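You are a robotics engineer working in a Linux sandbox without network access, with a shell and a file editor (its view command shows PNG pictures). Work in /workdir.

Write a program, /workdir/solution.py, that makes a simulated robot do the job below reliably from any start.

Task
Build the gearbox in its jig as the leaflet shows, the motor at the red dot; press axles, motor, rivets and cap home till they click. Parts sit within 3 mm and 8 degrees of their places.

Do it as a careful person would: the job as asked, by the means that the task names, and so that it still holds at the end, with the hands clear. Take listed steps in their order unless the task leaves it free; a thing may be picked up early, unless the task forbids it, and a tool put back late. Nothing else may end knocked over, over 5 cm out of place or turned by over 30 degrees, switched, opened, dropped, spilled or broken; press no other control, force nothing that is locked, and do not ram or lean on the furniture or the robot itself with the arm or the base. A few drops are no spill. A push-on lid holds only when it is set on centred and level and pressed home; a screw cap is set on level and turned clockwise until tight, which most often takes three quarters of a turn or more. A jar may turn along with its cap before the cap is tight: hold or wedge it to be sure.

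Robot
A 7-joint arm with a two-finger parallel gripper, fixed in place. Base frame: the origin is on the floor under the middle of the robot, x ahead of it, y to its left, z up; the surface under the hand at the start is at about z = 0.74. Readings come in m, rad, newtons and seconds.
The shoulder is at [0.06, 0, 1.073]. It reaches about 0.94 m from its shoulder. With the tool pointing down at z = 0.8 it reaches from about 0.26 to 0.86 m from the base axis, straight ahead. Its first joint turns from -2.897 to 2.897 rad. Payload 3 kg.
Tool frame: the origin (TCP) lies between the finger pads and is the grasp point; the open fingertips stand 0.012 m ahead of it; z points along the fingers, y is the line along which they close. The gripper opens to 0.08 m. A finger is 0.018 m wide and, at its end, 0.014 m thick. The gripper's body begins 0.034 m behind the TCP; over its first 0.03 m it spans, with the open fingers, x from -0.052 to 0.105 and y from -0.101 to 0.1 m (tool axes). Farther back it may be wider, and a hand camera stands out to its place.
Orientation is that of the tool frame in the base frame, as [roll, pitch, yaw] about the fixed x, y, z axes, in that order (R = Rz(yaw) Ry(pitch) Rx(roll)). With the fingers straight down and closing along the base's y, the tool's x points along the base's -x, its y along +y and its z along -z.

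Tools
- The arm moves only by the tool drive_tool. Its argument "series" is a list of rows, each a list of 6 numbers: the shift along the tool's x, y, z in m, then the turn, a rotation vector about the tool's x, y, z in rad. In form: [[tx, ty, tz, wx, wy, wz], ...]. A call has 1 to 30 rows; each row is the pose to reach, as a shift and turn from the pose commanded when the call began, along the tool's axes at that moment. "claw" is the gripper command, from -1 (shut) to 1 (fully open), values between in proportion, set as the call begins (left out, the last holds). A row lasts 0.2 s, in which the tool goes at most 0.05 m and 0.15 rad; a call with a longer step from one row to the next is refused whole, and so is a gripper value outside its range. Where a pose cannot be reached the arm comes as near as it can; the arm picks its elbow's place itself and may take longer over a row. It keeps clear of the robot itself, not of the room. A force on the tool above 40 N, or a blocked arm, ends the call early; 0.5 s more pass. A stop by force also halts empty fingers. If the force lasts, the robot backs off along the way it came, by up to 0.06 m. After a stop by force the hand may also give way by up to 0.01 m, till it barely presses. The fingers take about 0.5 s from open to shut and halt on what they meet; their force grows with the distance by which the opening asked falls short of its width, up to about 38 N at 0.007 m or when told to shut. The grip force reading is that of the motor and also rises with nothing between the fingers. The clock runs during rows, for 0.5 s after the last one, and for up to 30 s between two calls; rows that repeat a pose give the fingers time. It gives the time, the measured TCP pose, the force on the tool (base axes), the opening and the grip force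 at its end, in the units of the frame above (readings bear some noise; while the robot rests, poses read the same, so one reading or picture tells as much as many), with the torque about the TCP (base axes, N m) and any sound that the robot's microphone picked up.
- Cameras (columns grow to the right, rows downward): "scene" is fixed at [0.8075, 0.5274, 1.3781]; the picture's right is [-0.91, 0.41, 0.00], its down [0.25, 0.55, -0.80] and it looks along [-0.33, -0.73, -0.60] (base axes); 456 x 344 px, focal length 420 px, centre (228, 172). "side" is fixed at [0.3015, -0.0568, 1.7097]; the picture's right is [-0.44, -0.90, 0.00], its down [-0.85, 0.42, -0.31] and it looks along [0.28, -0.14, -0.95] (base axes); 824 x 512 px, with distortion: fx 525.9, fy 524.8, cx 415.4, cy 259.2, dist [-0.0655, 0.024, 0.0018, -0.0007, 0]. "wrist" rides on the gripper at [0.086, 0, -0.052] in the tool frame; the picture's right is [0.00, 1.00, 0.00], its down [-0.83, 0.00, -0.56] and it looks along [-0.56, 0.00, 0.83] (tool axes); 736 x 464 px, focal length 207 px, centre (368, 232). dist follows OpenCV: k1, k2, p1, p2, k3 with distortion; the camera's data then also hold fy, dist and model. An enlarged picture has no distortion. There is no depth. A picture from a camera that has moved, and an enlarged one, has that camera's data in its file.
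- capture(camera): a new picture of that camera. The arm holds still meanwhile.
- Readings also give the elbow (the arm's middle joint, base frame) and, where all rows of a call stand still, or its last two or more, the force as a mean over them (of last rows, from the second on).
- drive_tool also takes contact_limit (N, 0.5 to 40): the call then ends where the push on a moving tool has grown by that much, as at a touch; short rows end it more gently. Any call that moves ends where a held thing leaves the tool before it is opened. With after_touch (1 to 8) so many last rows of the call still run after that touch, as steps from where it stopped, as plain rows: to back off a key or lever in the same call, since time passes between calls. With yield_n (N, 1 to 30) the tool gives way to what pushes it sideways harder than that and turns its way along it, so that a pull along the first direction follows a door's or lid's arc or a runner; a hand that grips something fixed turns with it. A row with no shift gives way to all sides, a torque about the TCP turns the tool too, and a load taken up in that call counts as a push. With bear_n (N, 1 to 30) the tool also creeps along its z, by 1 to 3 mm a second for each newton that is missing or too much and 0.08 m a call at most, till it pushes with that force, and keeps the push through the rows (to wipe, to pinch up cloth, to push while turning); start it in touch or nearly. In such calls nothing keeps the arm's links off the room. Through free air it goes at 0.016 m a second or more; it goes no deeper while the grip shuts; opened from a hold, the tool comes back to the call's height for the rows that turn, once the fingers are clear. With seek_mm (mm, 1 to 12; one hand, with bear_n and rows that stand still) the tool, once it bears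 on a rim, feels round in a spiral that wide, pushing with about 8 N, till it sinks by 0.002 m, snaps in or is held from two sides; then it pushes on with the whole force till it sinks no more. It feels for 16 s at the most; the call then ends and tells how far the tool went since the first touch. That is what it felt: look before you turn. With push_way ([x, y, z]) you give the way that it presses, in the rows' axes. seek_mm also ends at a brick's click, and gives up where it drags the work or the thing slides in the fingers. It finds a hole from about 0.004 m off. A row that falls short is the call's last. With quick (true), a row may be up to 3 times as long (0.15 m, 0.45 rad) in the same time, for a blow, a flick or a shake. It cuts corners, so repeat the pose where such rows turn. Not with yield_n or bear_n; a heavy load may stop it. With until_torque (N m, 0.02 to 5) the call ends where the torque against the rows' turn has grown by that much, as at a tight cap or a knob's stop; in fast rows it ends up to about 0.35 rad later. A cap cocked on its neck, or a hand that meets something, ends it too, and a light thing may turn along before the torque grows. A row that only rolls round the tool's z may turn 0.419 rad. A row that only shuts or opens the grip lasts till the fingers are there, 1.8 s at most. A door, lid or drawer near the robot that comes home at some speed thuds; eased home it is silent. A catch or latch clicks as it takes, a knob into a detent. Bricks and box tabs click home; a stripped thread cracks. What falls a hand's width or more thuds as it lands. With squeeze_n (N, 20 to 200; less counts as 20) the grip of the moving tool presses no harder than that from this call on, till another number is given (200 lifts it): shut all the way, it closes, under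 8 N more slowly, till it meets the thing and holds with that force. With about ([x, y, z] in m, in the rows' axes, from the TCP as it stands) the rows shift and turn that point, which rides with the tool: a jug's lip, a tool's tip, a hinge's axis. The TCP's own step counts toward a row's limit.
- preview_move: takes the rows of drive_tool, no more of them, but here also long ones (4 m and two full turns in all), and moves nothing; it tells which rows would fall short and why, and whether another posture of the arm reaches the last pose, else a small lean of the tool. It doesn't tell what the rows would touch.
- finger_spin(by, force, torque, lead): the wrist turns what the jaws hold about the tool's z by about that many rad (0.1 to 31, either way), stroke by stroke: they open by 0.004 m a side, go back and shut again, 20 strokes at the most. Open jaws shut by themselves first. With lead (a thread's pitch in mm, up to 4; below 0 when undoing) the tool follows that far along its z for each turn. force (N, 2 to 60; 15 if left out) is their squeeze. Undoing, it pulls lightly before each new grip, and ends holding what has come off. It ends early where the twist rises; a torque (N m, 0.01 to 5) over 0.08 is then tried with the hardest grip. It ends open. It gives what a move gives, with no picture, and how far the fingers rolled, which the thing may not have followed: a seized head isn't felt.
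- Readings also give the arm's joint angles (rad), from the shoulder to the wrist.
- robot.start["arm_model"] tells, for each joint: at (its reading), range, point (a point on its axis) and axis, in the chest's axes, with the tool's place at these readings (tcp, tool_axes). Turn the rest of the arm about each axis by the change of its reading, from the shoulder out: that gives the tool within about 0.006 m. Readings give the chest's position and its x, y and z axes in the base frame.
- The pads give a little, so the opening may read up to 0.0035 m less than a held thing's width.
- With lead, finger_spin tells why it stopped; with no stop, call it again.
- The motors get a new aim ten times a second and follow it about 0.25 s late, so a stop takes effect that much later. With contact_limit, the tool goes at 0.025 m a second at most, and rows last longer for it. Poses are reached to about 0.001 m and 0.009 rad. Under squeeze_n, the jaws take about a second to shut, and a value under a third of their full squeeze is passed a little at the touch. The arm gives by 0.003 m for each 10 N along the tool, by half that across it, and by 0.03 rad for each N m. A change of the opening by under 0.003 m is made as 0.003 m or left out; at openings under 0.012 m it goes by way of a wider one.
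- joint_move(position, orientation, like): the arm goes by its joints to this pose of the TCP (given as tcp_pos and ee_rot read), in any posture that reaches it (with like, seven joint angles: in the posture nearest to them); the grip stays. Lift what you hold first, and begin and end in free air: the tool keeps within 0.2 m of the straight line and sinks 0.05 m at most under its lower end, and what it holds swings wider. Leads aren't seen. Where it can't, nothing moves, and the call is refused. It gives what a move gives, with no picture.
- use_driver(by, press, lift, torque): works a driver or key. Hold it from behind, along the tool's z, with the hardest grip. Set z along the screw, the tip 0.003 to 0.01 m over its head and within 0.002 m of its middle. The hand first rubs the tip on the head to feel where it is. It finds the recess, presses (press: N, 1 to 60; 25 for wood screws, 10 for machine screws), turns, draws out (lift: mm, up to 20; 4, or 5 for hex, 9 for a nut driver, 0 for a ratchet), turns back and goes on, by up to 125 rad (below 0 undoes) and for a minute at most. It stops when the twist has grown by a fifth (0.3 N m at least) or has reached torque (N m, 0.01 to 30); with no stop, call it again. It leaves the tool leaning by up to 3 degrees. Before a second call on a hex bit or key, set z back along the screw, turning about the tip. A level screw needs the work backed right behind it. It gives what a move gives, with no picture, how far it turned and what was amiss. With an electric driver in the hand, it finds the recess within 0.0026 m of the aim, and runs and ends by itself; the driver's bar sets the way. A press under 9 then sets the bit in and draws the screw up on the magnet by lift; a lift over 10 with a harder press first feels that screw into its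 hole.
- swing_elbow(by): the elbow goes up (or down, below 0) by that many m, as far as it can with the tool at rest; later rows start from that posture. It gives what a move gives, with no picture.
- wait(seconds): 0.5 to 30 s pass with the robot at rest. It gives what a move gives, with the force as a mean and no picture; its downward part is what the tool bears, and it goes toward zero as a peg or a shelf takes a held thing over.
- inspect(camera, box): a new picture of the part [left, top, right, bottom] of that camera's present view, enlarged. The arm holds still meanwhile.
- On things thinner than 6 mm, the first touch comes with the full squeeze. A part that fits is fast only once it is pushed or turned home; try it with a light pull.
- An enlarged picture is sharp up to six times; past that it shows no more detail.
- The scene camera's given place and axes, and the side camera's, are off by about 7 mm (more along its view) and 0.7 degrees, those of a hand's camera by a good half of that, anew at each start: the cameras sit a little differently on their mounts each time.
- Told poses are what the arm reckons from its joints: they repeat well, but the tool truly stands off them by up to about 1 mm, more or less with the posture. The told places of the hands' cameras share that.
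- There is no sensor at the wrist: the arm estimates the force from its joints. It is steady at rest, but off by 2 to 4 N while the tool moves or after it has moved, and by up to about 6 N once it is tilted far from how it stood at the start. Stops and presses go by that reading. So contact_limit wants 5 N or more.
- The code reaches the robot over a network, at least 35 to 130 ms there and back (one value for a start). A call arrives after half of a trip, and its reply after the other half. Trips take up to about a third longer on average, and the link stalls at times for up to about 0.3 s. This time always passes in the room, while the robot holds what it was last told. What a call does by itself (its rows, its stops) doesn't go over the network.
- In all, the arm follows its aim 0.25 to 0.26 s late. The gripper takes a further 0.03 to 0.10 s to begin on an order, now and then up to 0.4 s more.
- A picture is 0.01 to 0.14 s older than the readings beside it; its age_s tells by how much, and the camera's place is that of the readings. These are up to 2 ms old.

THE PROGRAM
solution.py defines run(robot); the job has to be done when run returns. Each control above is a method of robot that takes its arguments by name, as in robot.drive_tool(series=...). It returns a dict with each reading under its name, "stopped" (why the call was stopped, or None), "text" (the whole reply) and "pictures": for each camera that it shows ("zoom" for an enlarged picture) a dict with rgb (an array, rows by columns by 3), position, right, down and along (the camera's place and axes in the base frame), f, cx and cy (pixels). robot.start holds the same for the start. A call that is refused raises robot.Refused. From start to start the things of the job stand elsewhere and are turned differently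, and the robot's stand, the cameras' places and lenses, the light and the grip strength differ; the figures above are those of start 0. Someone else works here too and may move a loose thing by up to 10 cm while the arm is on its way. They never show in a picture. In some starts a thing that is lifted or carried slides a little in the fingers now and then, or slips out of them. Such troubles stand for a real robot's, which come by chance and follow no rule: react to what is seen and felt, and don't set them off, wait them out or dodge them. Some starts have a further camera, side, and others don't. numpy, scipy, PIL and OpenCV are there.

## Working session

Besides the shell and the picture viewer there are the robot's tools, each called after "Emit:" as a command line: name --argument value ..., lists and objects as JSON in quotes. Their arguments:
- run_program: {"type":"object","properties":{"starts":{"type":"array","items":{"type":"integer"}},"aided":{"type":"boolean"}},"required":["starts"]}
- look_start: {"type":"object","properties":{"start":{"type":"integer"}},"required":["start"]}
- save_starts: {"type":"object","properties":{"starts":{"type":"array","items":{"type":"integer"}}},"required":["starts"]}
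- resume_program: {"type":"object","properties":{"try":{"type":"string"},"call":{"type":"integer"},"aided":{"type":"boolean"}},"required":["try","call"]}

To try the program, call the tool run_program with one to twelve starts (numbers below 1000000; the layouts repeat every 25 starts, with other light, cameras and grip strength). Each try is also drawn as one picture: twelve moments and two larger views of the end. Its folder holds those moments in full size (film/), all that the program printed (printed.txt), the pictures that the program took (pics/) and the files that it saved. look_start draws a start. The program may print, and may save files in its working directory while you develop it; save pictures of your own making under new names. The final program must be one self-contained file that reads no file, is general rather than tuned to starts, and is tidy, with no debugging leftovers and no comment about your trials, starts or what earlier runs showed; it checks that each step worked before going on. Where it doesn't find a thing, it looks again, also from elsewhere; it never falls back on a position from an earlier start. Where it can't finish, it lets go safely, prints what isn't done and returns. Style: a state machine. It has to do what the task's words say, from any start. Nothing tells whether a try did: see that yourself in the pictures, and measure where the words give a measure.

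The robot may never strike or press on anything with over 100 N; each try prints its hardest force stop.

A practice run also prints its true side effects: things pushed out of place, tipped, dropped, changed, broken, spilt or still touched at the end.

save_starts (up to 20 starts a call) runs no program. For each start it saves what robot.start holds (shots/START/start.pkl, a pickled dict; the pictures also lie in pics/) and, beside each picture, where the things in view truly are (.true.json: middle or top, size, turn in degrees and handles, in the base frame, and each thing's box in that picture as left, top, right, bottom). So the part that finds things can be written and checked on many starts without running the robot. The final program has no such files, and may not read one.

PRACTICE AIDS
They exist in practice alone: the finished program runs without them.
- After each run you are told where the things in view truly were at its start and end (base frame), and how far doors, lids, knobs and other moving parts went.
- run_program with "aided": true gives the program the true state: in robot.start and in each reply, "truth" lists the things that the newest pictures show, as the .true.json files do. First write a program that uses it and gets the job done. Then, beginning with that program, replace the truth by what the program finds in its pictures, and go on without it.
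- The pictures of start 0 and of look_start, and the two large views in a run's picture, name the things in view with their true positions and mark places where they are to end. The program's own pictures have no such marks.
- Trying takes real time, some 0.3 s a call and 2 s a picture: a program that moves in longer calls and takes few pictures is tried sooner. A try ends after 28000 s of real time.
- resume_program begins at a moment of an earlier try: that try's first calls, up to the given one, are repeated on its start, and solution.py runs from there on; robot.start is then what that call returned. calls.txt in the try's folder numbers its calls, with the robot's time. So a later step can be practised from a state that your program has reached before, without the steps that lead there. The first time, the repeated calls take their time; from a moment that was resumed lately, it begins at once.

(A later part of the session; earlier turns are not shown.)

```bash
cd /workdir && ls && wc -l src/* && cat src/j_job.py
```

```text
build.py
dev
m.png
m1.png
m2.png
mont.py
pics
runs
shots
solution.py
src
start0
summ.py
   106 src/a_head.py
   147 src/b_shape.py
   176 src/c_models.py
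   227 src/d_view.py
   226 src/e_arm.py
   270 src/f_plan.py
   104 src/g_eyes.py
   321 src/h_find.py
   311 src/i_bench.py
   625 src/j_job.py
  2513 total


# ---------------------------------------------------------------- the job

class State(Enum):
    SURVEY = auto()
    SEARCH = auto()
    CHOOSE = auto()
    VERIFY = auto()
    LOCATE = auto()
    PLAN = auto()
    PICK = auto()
    RAKE = auto()
    CARRY = auto()
    ALIGN = auto()
    INSERT = auto()
    PRESS = auto()
    WITHDRAW = auto()
    RELEASE = auto()
    CHECK = auto()
    FINISH = auto()
    DONE = auto()


STATIONS = ((-280, -400), (-280, -250), (-280, -100), (-100, -100), (80, -100), (80, -250), (-100, -250),
            (80, -400), (-100, -400))
# Where a part that has met a rim is tried next, in mm toward the camera and across.
RETRIES = ((0, 0), (0, 0), (0.8, 0), (-0.8, 0), (0, 0.8), (0, -0.8), (1.6, 0), (-1.6, 0),
           (1, 1.2), (-1, -1.2), (1, -1.2), (-1, 1.2))
SURE = 0.5              # a part that scores less from afar may be something else
MOST_LOOKS = 24         # for one step of the leaflet
MOST_SEARCHES = 6


class Job:
    """The state machine. Each state is the method of its name and returns the state that follows."""

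    def __init__(self, robot):
        self.robot = robot
        self.arm = Arm(robot)
        self.eyes = Eyes(robot, self.arm)
        self.bench = None
        self.first_views = []   # of the whole field
        self.views = []         # the latest such
        self.doubted = []       # kinds and places at which a part was not found or could not be taken
        self.mislaid = {}       # for a kind of which a part was dropped or has gone: where it was last
        self.suspects = []      # the steps of the axles of which one was heard to pop out of its snap
        self.step = None
        self.part = None        # the part that is being worked on
        self.aside = False      # whether that part is only in the way
        self.raked = None       # the part that the plate is to draw out of a corner
        self.guided = False     # whether it stands in its guide, short of its seat
        self.move = None
        self.held = None        # the part's pose in the tool while it is held
        self.grip = 0.0         # the opening on it
        self.shift = np.zeros(3)    # of this try from where the goal was measured
        self.error = np.eye(4)  # what makes told poses true at the goal
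        self.begin_step(STEPS[0])

    def run(self):
        state = State.SURVEY
        while state is not State.DONE:
            state = self.enter(state)

    def enter(self, state):
        return getattr(self, state.name.lower())()

    def begin_step(self, step):
        self.step = step
        self.tries = Counter()
        self.looked_from = []
        self.arm.clicked = False

    # ------------------------------------------------------------ moving and looking

    def travel(self, T, gap=None, again=True):
        """Goes up, over and down to a pose by the shortest way that has room. Tells whether it arrived."""
        arm, bench = self.arm, self.bench
        if arm.contorted:
            self.straighten()
        relief = bench.overview(self.part if self.held is not None else None)
        load = [BODY, finger_points(0, max(arm.gap, gap or 0) / MM)]
        if self.held is not None:
            load.append(apply(self.held, self.part.kind.shape.corners))
        load = np.vstack(load)

        def routes():
            if self.held is not None:
                yield [*relief.skim(np.array(arm.path([T], 0.015)), load, bench.floor), T]
            elif min(arm.aim[2, 3], T[2, 3]) > bench.floor + 0.065:
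                yield [T]
            for hubs, height in itertools.product(((), (0,), (1,), (0, 1)), (0.09, 0.13, 0.2, 0.28)):
                ends = [moved(P, EZ * max(0.0, bench.floor + height - P[2, 3])) for P in (arm.aim, T)]
                middle = [pose(bench.free_spot() + EZ * height, ends[i][:3, :3]) for i in hubs]
                yield [ends[0], *middle, ends[1], T]

        best = (np.inf,)
        for route in routes():
            poses = np.array(arm.path(route, 0.015))
            tight, wide = relief.room(carried(poses, load))
            risk = 8 * (wide < 8 * MM).sum() + 200 * (tight < 0).sum() + 200 * (arm.joints.solve(poses)[1] < 0.03).sum()
            best = min(best, (risk + len(poses), route), key=first)
            if risk == 0:
                break
        stopped = arm.move(*best[1], speed=0.04 if self.held is None else 0.025, rest=2, gap=gap)
        if self.held is not None and self.lost():
            return False
        if stopped and again:
            self.straighten()
            return self.travel(T, gap, False)
        if stopped:
            bench.failed.append(T)
        return not stopped

    def straighten(self):
        """Takes the arm back to its usual posture, high above the middle of the field."""
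        arm, bench = self.arm, self.bench
        bearing = arm.joints.bearing(at(bench.board.pose, -100, -200))
        hub = (arm.joints.shoulder + 0.55 * direction(bearing)) * (1, 1, 0) + (bench.floor + 0.22) * EZ
        risen = nudged(arm.aim, np.r_[0, 0, max(bench.floor + 0.17 - arm.aim[2, 3], 0.03), arm.wrist_bend])
        arm.move(risen, speed=0.02)
        arm.move(pose(hub, arm.aim[:3, :3]))
        arm.unwind(pose(hub, tool_axes(bearing)))

    def rise(self, height):
        return self.arm.move(moved(self.arm.aim, EZ * height), speed=0.012, rest=1)

    def photo(self, points, margin):
        return self.bench.clutter.mark(self.eyes.look(points, margin))

    def scan(self, board, round_):
        """Pictures of the whole field; each round takes them from other places."""
        dx, dy, yaw = ((0, 0, 0), (-60, 50, 25), (-30, -30, -25))[round_ % 3]
        R = tool_axes(heading(board) + (90 + yaw) * DEG)
        views = []
        for i, (x, y) in enumerate(STATIONS):
            place = at(board, x + dx, y + dy, 200) - R[:, 0] * 0.087
            excess = distance(place[:2], self.arm.joints.shoulder[:2]) - 0.76
            T = pose(place - max(excess, 0.0) * direction(self.arm.joints.bearing(place)), R)
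            if self.bench:
                self.travel(T if yaw else self.first_views[i].tool)
            else:
                self.arm.move(T, rest=2)
            views.append(self.eyes.look_down())
        return views

    def take_stock(self, views, levels):
        """Finds the loose parts and the clutter in pictures of the whole field. What is new in them counts most."""
        bench, board = self.bench, self.bench.board.pose
        self.views = views
        bench.loose = [part for part in bench.loose if part.score > SURE]
        missing = bench.missing()
        for kind in filter(missing.get, (CASE, PLATE)):
            met, T = spot_slab(kind, views, board, bench.things())
            if met > 0.35:
                bench.loose.append(Thing(kind, T))
        if len(bench.fixtures) < 3:
            bench.fixtures += [Thing(REST, flat_pose(*part.pose[:2, 3], bench.floor, heading(part.pose)))
                               for part in bench.loose if part.kind is PLATE]
        stale = [view is not old and distance(view.eye, old.eye) < 25 * MM and view.unchanged(old, bench.floor + 8 * MM)
                 for view, old in zip(views, self.first_views)]
        for least, kinds in ((80, (OUTPUT, GEAR, ROLLER)), (36, (CAP, *SLEEVES, MOTOR)), (26, (RIVET, AXLE))):
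            bench.clutter = Clutter(views, board, bench.things(), least)
            for kind in filter(missing.get, kinds):
                for view, same in zip(views, stale):
                    bench.clutter.mark(view).weight *= 1 - 0.75 * same * (kind in self.mislaid)
                doubted = [place for other, place in self.doubted if other is kind]
                parts = find_parts(kind, missing[kind], views, board, bench.things(), levels, doubted, self.mislaid.get(kind))
                parts = [part for part in parts if bench.carries(part, 10 * MM)]
                bench.loose += parts[:missing[kind]]
                bench.spares[kind] = parts[missing[kind]:][:3]
        bench.clutter = Clutter(views, board, bench.things(), 16)

    def measure(self):
        """Looks at the part from two sides and corrects its pose. Tells whether it is there."""
        bench, part = self.bench, self.part
        views = []
        for T in sorted(bench.look_poses(part, self.eyes, self.looked_from), key=lambda T: distance(T, self.arm.aim)):
            self.travel(T)
            views.append(self.photo(part.middle, 1.3 * part.kind.radius + 0.01))
        if not views:
            return False
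        if bench.built and bench.on_jig(part):
            error, _ = bench.register(views, bench.jig)
            for view in views:
                view.pose = error @ view.pose
        if part.kind.length:
            solids = [thing.solid for thing in bench.things(part)]
            T, _ = fit_pose(views, part.kind, part.pose, (5, 5, 3, 1, 1, 4), (4, 2.5, 1.5), solids)
            T, score = fit_pose(views, part.kind, T, (2, 2, 2, 3, 3, 2), (1.5, 1, 0.6, 0.4, 0.25), solids)
        else:
            score, T = identify(part.kind, part.middle, views, bench.things(part), bench.floor, part.pose)
        found = Thing(part.kind, T, score)
        if score < self.least_score(found) or not bench.carries(found, 4 * MM, part):
            self.looked_from += [view.eye for view in views]
            return False
        part.pose, part.score = moved(T, EZ * max(bench.floor - np.vstack(found.blocks)[:, 2].min(), 0.0)), 1.0
        return True

    def least_score(self, found):
        """How well the part must match to be believed: less where it is known to be, more where edges mimic it."""
        if found.kind is AXLE and self.bench.clutter.near(found.middle):
            return 0.7
        if self.part.score == 1 and distance(found.middle, self.part.middle) < 4 * MM:
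            return 0.33
        return {MOTOR: 0.42, AXLE: 0.57}.get(found.kind, 0.5) - 0.03 * max(self.tries["search"] - 3, 0)

    def give_up_place(self):
        """Forgets where the part was thought to be. Tells whether the latest search has another place for it."""
        bench, part = self.bench, self.part
        self.doubted.append((part.kind, part.middle))
        bench.loose.remove(part)
        if not bench.spares.get(part.kind):
            return False
        bench.loose.append(bench.spares[part.kind].pop(0))
        bench.clutter = Clutter(self.views, bench.board.pose, bench.things(), 16)
        return True

    def close_up(self, fixture, points):
        """A close picture of some points on the jig or the board; also measures the error of told poses there."""
        views = [self.photo(np.vstack(fixture.blocks), 3 * MM), self.photo(points, 8 * MM)]
        self.error, _ = self.bench.register(views, fixture)
        return views[1]

    def find_in_hand(self, view):
        """Measures how the part sits between the fingers; it may have slid down in them, or swung about them."""
        kind, T, axes = self.part.kind, view.tool @ self.held, frame_along(-EZ, view.tool[:3, 0])
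        found = fit_pose([view], kind, T, (0.4, 0.3, 1.5, 0.5, 1, 0.5), (1.2, 0.8, 0.5, 0.35, 0.25, 0.15), axes=axes)
        pads, loose = pose(at(view.tool, z=6)), (0.6, 0.3, 1.5, 0.7, 4, 0.7)
        swings = (0, 8, -8, 16, -16, 24, -24, 32, -32) if found[1] < 0.7 else (0,)
        starts = [moved(pads @ pose(R=rot(axes[:, 1] * swing * DEG)) @ inv(pads) @ T, -EZ * depth * MM)
                  for swing in swings for depth in (0, 2.5, 5, 8)]
        plain = replace(kind, toothed=None, pitch=0)
        rough = sorted((fit_pose([view], plain, start, loose, (1.2, 0.8, 0.5), axes=axes) for start in starts), key=second)
        slid = max((fit_pose([view], kind, start, loose, (0.6, 0.35, 0.25, 0.15), axes=axes) for start, _ in rough[-3:]), key=second)
        T, met = slid if slid[1] > found[1] + 0.08 else found
        if met > 0.3:
            self.held = inv(view.tool) @ T

    def in_hand(self):
        """The present hold, as the only way to take the part."""
        self.part.pose = self.arm.aim @ self.held
        return [[Grasp(0.0, self.arm.aim, self.part.pose, self.move.width)]]

    def lower(self, tool, enough):
        """Lowers the tool to a pose, or to so far above it, easing the part past a rim. Tells whether it got there."""
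        arm = self.arm
        for _ in range(4):
            arm.creep(tool, 7, 1.2 * MM)
            short = arm.pose[2, 3] - tool[2, 3]
            if short < enough:
                return True
            if self.lost() or arm.blocked or arm.press(9, min(short, 2.5 * MM)) < min(short - 0.7 * MM, 1.5 * MM):
                break
        return False

    def set_down(self):
        """Lowers what is held onto a free spot till it touches, and lets go."""
        arm = self.arm
        spot = pose(self.bench.free_spot(self.part), tool_axes(yaw_and_lean(arm.aim)[0]))
        self.travel(moved(spot, 0.07 * EZ))
        arm.creep(moved(arm.aim, EZ * (spot[2, 3] + 13 * MM - arm.aim[2, 3])), 7, 1.5 * MM)
        self.part.pose = arm.pose @ self.held
        arm.grip(self.grip + OPENING * MM)
        self.held = None
        self.rise(50 * MM)

    def offset_from_seat(self):
        """The part's distance from its seat sideways and upward (mm), and its turn from it (degrees)."""
        kind, seat = self.part.kind, self.bench.seat(self.step)
        shift = (self.part.middle - at(seat, z=kind.height / 2)) / MM
        turn = min(angle_between(T[:3, 2], self.part.pose[:3, 2]) if kind.round else
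                   np.linalg.norm(rotvec(inv(T) @ self.part.pose)) for T in alike_poses(kind, seat, 1))
        return math.hypot(*shift[:2]), shift[2], turn / DEG

    def judge(self):
        """Decides from the part's measured pose what it needs next."""
        self.guided = False
        if self.aside or self.part.kind is not self.step.kind:
            return State.PLAN
        across, above, turn = self.offset_from_seat()
        if across > 2.5 or turn > 10 or above > self.step.entry - 0.5:
            return State.PLAN
        if above < -4 and self.part.kind in SLEEVES:
            self.bench.undo(next(step for step in STEPS if step.kind is GEAR and step.seat[0] == self.step.seat[0]))
            return State.CHOOSE
        fast = self.arm.clicked or not self.step.clicks or self.tries["press"] >= 2
        if fast and above < (2.0 if self.arm.clicked else 1.3) and turn < 5:
            self.part.pose = self.bench.seat(self.step)
            self.bench.loose.remove(self.part)
            self.bench.built[self.step] = self.part
            if self.suspects[:1] == [self.step]:
                self.suspects = [] if self.arm.clicked else self.suspects[1:]
< truncated lines 320-352 >
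..._board(views, rough, (-260, 260), (-200, 200), 3, 2)
        board = Thing(BOARD, fit_pose(views, BOARD, rough, (5, 5, 3, 0.01, 0.01, 2), (4, 2.5, 1.5))[0])
        met = eyes.fit_turn(views, [board], (2, 1.2, 0.8, 0.5))
        eyes.balance(views, board)
        jig_met, T = spot_slab(JIG, views, board.pose, [board])
        if min(met, jig_met) < 0.45:
            self.tries["survey"] += 1
            return State.SURVEY if self.tries["survey"] < 3 else State.FINISH
        jig = Thing(JIG, T)
        eyes.fit_place(fingers)
        eyes.fit_turn(views, [board, jig], (1, 0.6, 0.4, 0.3))
        self.bench = Bench(arm.joints, board, jig)
        self.bench.loose = [Thing(AXLE, board.pose @ pose(np.r_[place, HOLDERS[AXLE][1]] * MM)) for place in AXLE_CUPS]
        self.first_views = views
        self.take_stock(views, (5, 11, 17, 25))
        return State.CHOOSE

    def search(self):
        """Looks over the whole field again."""
        self.tries["search"] += 1
        if self.tries["search"] > MOST_SEARCHES:
            return State.FINISH
        self.take_stock(self.scan(self.bench.board.pose, self.tries["search"] - 1), (2, 7, 12, 18, 25, 33, 41, 50))
        return State.CHOOSE

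    def choose(self):
        """Takes the next part of the leaflet in turn, after whatever else lies on the jig.

        Before the case and before the plate it makes sure of every part, so that none is an unknown obstacle.
        Before the plate it also fetches what lies in a corner, as the plate may be needed to rake that out.
        """
        bench = self.bench
        if self.suspects and self.suspects[0] in bench.built:
            bench.undo(self.suspects[0])
        step = next((step for step in STEPS if step not in bench.built), None)
        if step is None:
            return State.FINISH
        if step is not self.step:
            self.begin_step(step)
        stocktaking = step.kind in (CASE, PLATE)
        unsure = [part for part in bench.loose if part.score < SURE and stocktaking]
        in_the_way = [part for part in bench.loose if part.kind is not step.kind and bench.on_jig(part)
                      and not (bench.built and self.tries[part] >= 2)]
        parts = [part for part in bench.loose if part.kind is step.kind]
        if step.kind is PLATE:
            in_the_way += [part for part in bench.loose if part.kind is not PLATE and self.tries[part] < 3 and bench.cornered(part)]
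        self.aside, self.raked = bool(in_the_way), None
        if unsure:
            self.part = min(unsure, key=lambda part: distance(part.middle, self.arm.aim[:3, 3]))
            return State.VERIFY
        if stocktaking and bench.missing() and self.tries["search"] < 2:
            return State.SEARCH
        if in_the_way:
            self.part = min(in_the_way, key=lambda part: self.tries[part] - part.middle[2])
        elif parts:
            self.part = min(parts, key=lambda part: self.tries[part] + distance(part.middle, bench.seat(step)[:3, 3]))
        return State.LOCATE if in_the_way or parts else State.SEARCH

    def verify(self):
        """Looks closely at what may or may not be a part."""
        if not self.measure():
            self.give_up_place()
        return State.CHOOSE

    def locate(self):
        """Measures the part's pose before it is taken."""
        self.tries["look"] += 1
        if self.tries["look"] > MOST_LOOKS:
            return State.FINISH
        if self.tries[self.part] < 4 and self.measure():
            return self.judge()
        if self.part.score > SURE:
            self.mislaid[self.part.kind] = self.part.middle
        return State.CHOOSE if self.give_up_place() else State.SEARCH

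    def plan(self):
        """Chooses a grasp and where to bring the part with it."""
        bench = self.bench
        self.part = part = self.raked or self.part
        self.move = self.guided and bench.plan_push(part, self.step) or \
            bench.plan(part, None if self.aside else self.step, self.tries)
        self.raked = part if self.move and self.move.goal.name == "rake" else None
        if self.raked:
            self.tries[part] += 0.5
            self.part, self.aside = bench.loose_plate(), True
        if self.move:
            return State.PICK
        self.tries[part] += 1
        near = [other for other in bench.loose if other is not part and self.tries[other] < self.tries[part]
                and distance(other.middle, part.middle) < other.kind.radius + part.kind.radius + 0.03]
        if not near:
            return State.CHOOSE
        self.part, self.aside = min(near, key=lambda other: distance(other.middle, part.middle)), True
        return State.LOCATE

    def pick(self):
        """Checks the part's place from just above it, goes down gently and takes it."""
        arm, part, move = self.arm, self.part, self.move
        kind = part.kind
        clear = max(25 * MM, apply(move.part, kind.shape.corners)[:, 2].max() + 25 * MM - move.tool[2, 3])
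        if not self.travel(moved(move.tool, EZ * clear), (move.width + OPENING) * MM):
            self.tries[part] += 1
            return State.LOCATE
        view = self.photo(apply(move.part, kind.shape.corners), 5 * MM)
        T, met = fit_pose([view], kind, move.part, (1.2, 1.2, 0.4, 0.3, 0.3, 1), (2, 1.2, 0.8, 0.5, 0.35, 0.25),
                          [thing.solid for thing in self.bench.things(part)])
        if met < 0.3 or distance(T[:3, 3], move.part[:3, 3]) > 5.5 * MM:
            self.tries[part] += 1
            return State.LOCATE
        tool = T @ inv(move.part) @ move.tool
        arm.move(moved(tool, EZ * (clear - 10 * MM)), speed=0.01)
        if arm.creep(tool, step=2 * MM) and arm.pose[2, 3] - tool[2, 3] > 1.5 * MM:
            self.rise(clear)
            self.tries[part] += 1
            self.bench.failed.append(tool)
            return State.LOCATE
        if lies_thin(kind, T):
            arm.press(6, 2.5 * MM)
        arm.clicked = arm.popped = False
        by_its_point = kind is RIVET and abs(tool[:3, 1] @ T[:3, 2]) > 0.8
        arm.grip(move.width * MM)
        arm.grip(0.0 if move.rough else max(move.width - (2 if by_its_point else 9), 0) * MM)
        self.bench.spares.clear()
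        self.held = moved(inv(tool) @ T, (inv(arm.pose) @ tool)[:3, 3] * (1, 0, 1))
        self.grip = arm.gap
        if self.lost() or not move.rough and abs(arm.gap / MM - move.width + 0.7) > 2.5:
            self.tries[part] += 1
            self.held = None
            arm.grip((move.width + OPENING) * MM)
            self.rise(clear)
            return State.LOCATE
        self.tries[move.goal.name] += 1
        self.tries["insert"] = 0
        self.error = np.eye(4)
        if move.goal.name == "home":
            move.spot = moved(arm.aim @ self.held, EZ * (move.spot[2, 3] - T[2, 3]))
            return State.INSERT
        self.rise(35 * MM)
        return State.CARRY

    def rake(self):
        """Draws a part out of its corner with the plate, which then goes back to where it lay."""
        arm, move = self.arm, self.move
        arm.creep(moved(arm.aim, (move.end - move.spot)[:3, 3]), 10, 3 * MM)
        way = unit((move.end - move.spot)[:3, 3])
        gone = (self.error @ arm.pose @ self.held - move.spot)[:3, 3] @ way
        self.raked.pose = moved(self.raked.pose, way * max(gone - 20 * MM, 0.0))
        arm.creep(moved(arm.aim, (EZ - way) * 8 * MM), 10, 3 * MM)
        self.rise(40 * MM)
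        home = moved(move.part, 0.5 * MM * EZ)
        self.move = replace(move, goal=Goal("aside", home, 0.0, home[None], np.zeros(1)), spot=home, end=None)
        self.error = np.eye(4)
        return State.CARRY

    def above_goal(self, height):
        """The tool's pose with the part so far above where it begins to be guided."""
        goal, spot = self.move.goal, self.move.spot
        top = max(goal.seat[2, 3] + goal.entry - spot[2, 3], 0.0) if goal.entry else 0.0
        return inv(self.error) @ moved(spot, EZ * (top + height)) @ inv(self.held)

    def dropped(self):
        """Forgets a part that has slipped; if it has caught between the fingers again, it is put down first."""
        arm, part = self.arm, self.part
        part.pose = arm.pose @ self.held
        if arm.gap > arm.asked + 0.6 * MM:
            self.set_down()
        else:
            self.rise(30 * MM)
        self.held = None
        self.mislaid[part.kind] = part.middle
        self.bench.loose.remove(part)
        return State.SEARCH

    def carry(self):
        """Brings the part above its goal."""
        raking = self.move.goal.name == "rake"
        arrived = not self.lost() and self.travel(self.above_goal((35 if raking else 10) * MM))
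        if self.lost():
            return self.dropped()
        if not arrived:
            return State.WITHDRAW
        return State.ALIGN if self.move.goal.entry or raking else State.INSERT

    def align(self):
        """Measures the part in the hand and the goal under it, and brings the one over the other."""
        arm, bench, part, goal = self.arm, self.bench, self.part, self.move.goal
        before = self.held
        part.pose = arm.pose @ before
        points = np.vstack([*part.blocks, moved(goal.seat, EZ * goal.entry)[:3, 3]])
        self.find_in_hand(self.close_up(bench.jig if goal.name == "seat" else bench.board, points))
        if np.linalg.norm(rotvec(self.held @ inv(before))) > 4 * DEG:
            self.tries["insert"] += 1
            move = self.tries["insert"] < len(RETRIES) and bench.plan_onward(part, self.in_hand(), goal)
            self.move = move or self.move
            return State.CARRY if move else State.WITHDRAW
        toward, across = RETRIES[self.tries["insert"]]
        self.shift = frame_along(-EZ, arm.aim[:3, 0]) @ (toward, across, 0) * MM
        arm.move(moved(self.above_goal(3 * MM), self.shift), speed=0.004, rest=1)
        return State.INSERT

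    def insert(self):
        """Lowers the part gently into its goal."""
        arm, move, goal = self.arm, self.move, self.move.goal
        tool = inv(self.error) @ move.spot @ inv(self.held)
        lift = move.spot[2, 3] - goal.seat[2, 3]
        clicks = goal.name in ("seat", "home") and self.step.clicks
        if not goal.entry:
            arm.creep(tool, 7, 1.2 * MM)
            return State.RAKE if goal.name == "rake" else State.RELEASE
        tool = moved(tool, self.shift * (goal.name != "home"))
        arrived = self.lower(tool, max(goal.entry - lift - 3 * MM if clicks else 0.0, 1.2 * MM))
        if self.lost():
            return self.dropped()
        if goal.name == "home" or arrived:
            upright = tilt_of(tool @ UPSIDE_DOWN) < 15 * DEG and lift < 0.5 * MM
            return State.PRESS if clicks and (upright or goal.name == "home") else State.RELEASE
        if arm.blocked:
            self.bench.failed.append(tool)
            return State.WITHDRAW
        self.tries["insert"] += 1
        arm.move(moved(arm.aim, EZ * max(self.above_goal(4 * MM)[2, 3] - arm.aim[2, 3], 3 * MM)), speed=0.004, rest=2)
        return State.ALIGN if self.tries["insert"] < len(RETRIES) else State.WITHDRAW

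    def press(self):
        """Presses the held part home till it clicks; gently, an axle that is down already, or the fingers slide on it."""
        self.tries["press"] += 1
        short = self.arm.pose[2, 3] - (inv(self.error) @ self.move.spot @ inv(self.held))[2, 3]
        if self.part.kind is AXLE and self.move.goal.name == "home" and short < 0.7 * MM:
            self.arm.press(18, 1.2 * MM)
        else:
            self.arm.press(32, short + 3 * MM)
        return State.RELEASE

    def withdraw(self):
        """Takes a part that will not go in to a free spot, to begin with it anew."""
        self.rise(20 * MM)
        self.error, self.raked = np.eye(4), None
        ways, was_aside = self.in_hand(), self.move.goal.name == "aside"
        self.move = not was_aside and self.bench.plan_onward(self.part, ways, self.bench.aside_goal(self.part))
        if self.move:
            return State.CARRY
        self.set_down()
        return State.LOCATE

    def release(self):
        """Opens a little, or more where something is wedged between the fingers, and backs off upward."""
        arm, bench, part, goal = self.arm, self.bench, self.part, self.move.goal
        part.pose = self.error @ arm.pose @ self.held
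        arm.grip(self.move.width * MM + (OPENING - 2) * MM)
        if arm.gap > arm.asked + 1.5 * MM:
            arm.grip(arm.gap + 4 * MM)
        self.held = None
        self.rise(max(25 * MM, np.vstack(part.blocks)[:, 2].max() + 25 * MM - arm.aim[2, 3]))
        if self.raked:
            self.part, self.raked, self.aside = self.raked, None, self.raked.kind is not self.step.kind
            return State.LOCATE
        if goal.name not in ("seat", "home"):
            if goal.entry:
                part.pose = moved(part.pose, goal.seat[:3, 3] - self.move.spot[:3, 3])
            return State.CHOOSE if self.aside else State.LOCATE
        return State.CHECK

    def check(self):
        """Looks whether the part sits where the leaflet shows it, and heeds a snap that was heard to come undone."""
        bench, part, step = self.bench, self.part, self.step
        kind, seat = part.kind, bench.seat(step)
        above = np.clip(self.offset_from_seat()[1], 0, step.entry) * MM
        view = self.close_up(bench.jig, np.vstack([apply(seat, kind.shape.corners), part.middle]))
        view.pose = self.error @ view.pose
        solids = [thing.solid for thing in bench.things(part)]
        spread = (0.6, 0.6, 1, 0.5, 0.5, 0.5) if kind.length else (0.2, 0.2, 1.5, 1, 1, 1)
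        T, met = max((fit_pose([view], kind, moved(seat, EZ * lift), spread, (1, 0.6, 0.4, 0.25), solids)
                      for lift in np.arange(0, above + 1.5 * MM, 2.5 * MM)), key=second)
        if met > 0.4:
            part.pose = T
        following = self.judge() if met > 0.6 else State.LOCATE
        if self.arm.popped and (step.clicks or not self.arm.clicked):
            axles = [other for other in bench.built if other.kind is AXLE and other is not step]
            if kind is PLATE:
                for axle in axles:
                    bench.undo(axle)
            else:
                self.suspects = sorted(axles, key=lambda axle: abs(axle.seat[0] - step.seat[0]))[:3]
            following = State.CHOOSE
        self.arm.popped = False
        return following

    def finish(self):
        """Takes the hand clear and tells what is not done."""
        left = [step.kind.name for step in STEPS if not self.bench or step not in self.bench.built]
        if self.held is not None:
            self.set_down()
        if self.bench:
            self.travel(pose(self.bench.free_spot() + 0.22 * EZ, tool_axes(yaw_and_lean(self.arm.aim)[0])))
        print("Not built in: " + ", ".join(left) if left else "The gearbox is built.")
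        return State.DONE


def run(robot):
    Job(robot).run()
```

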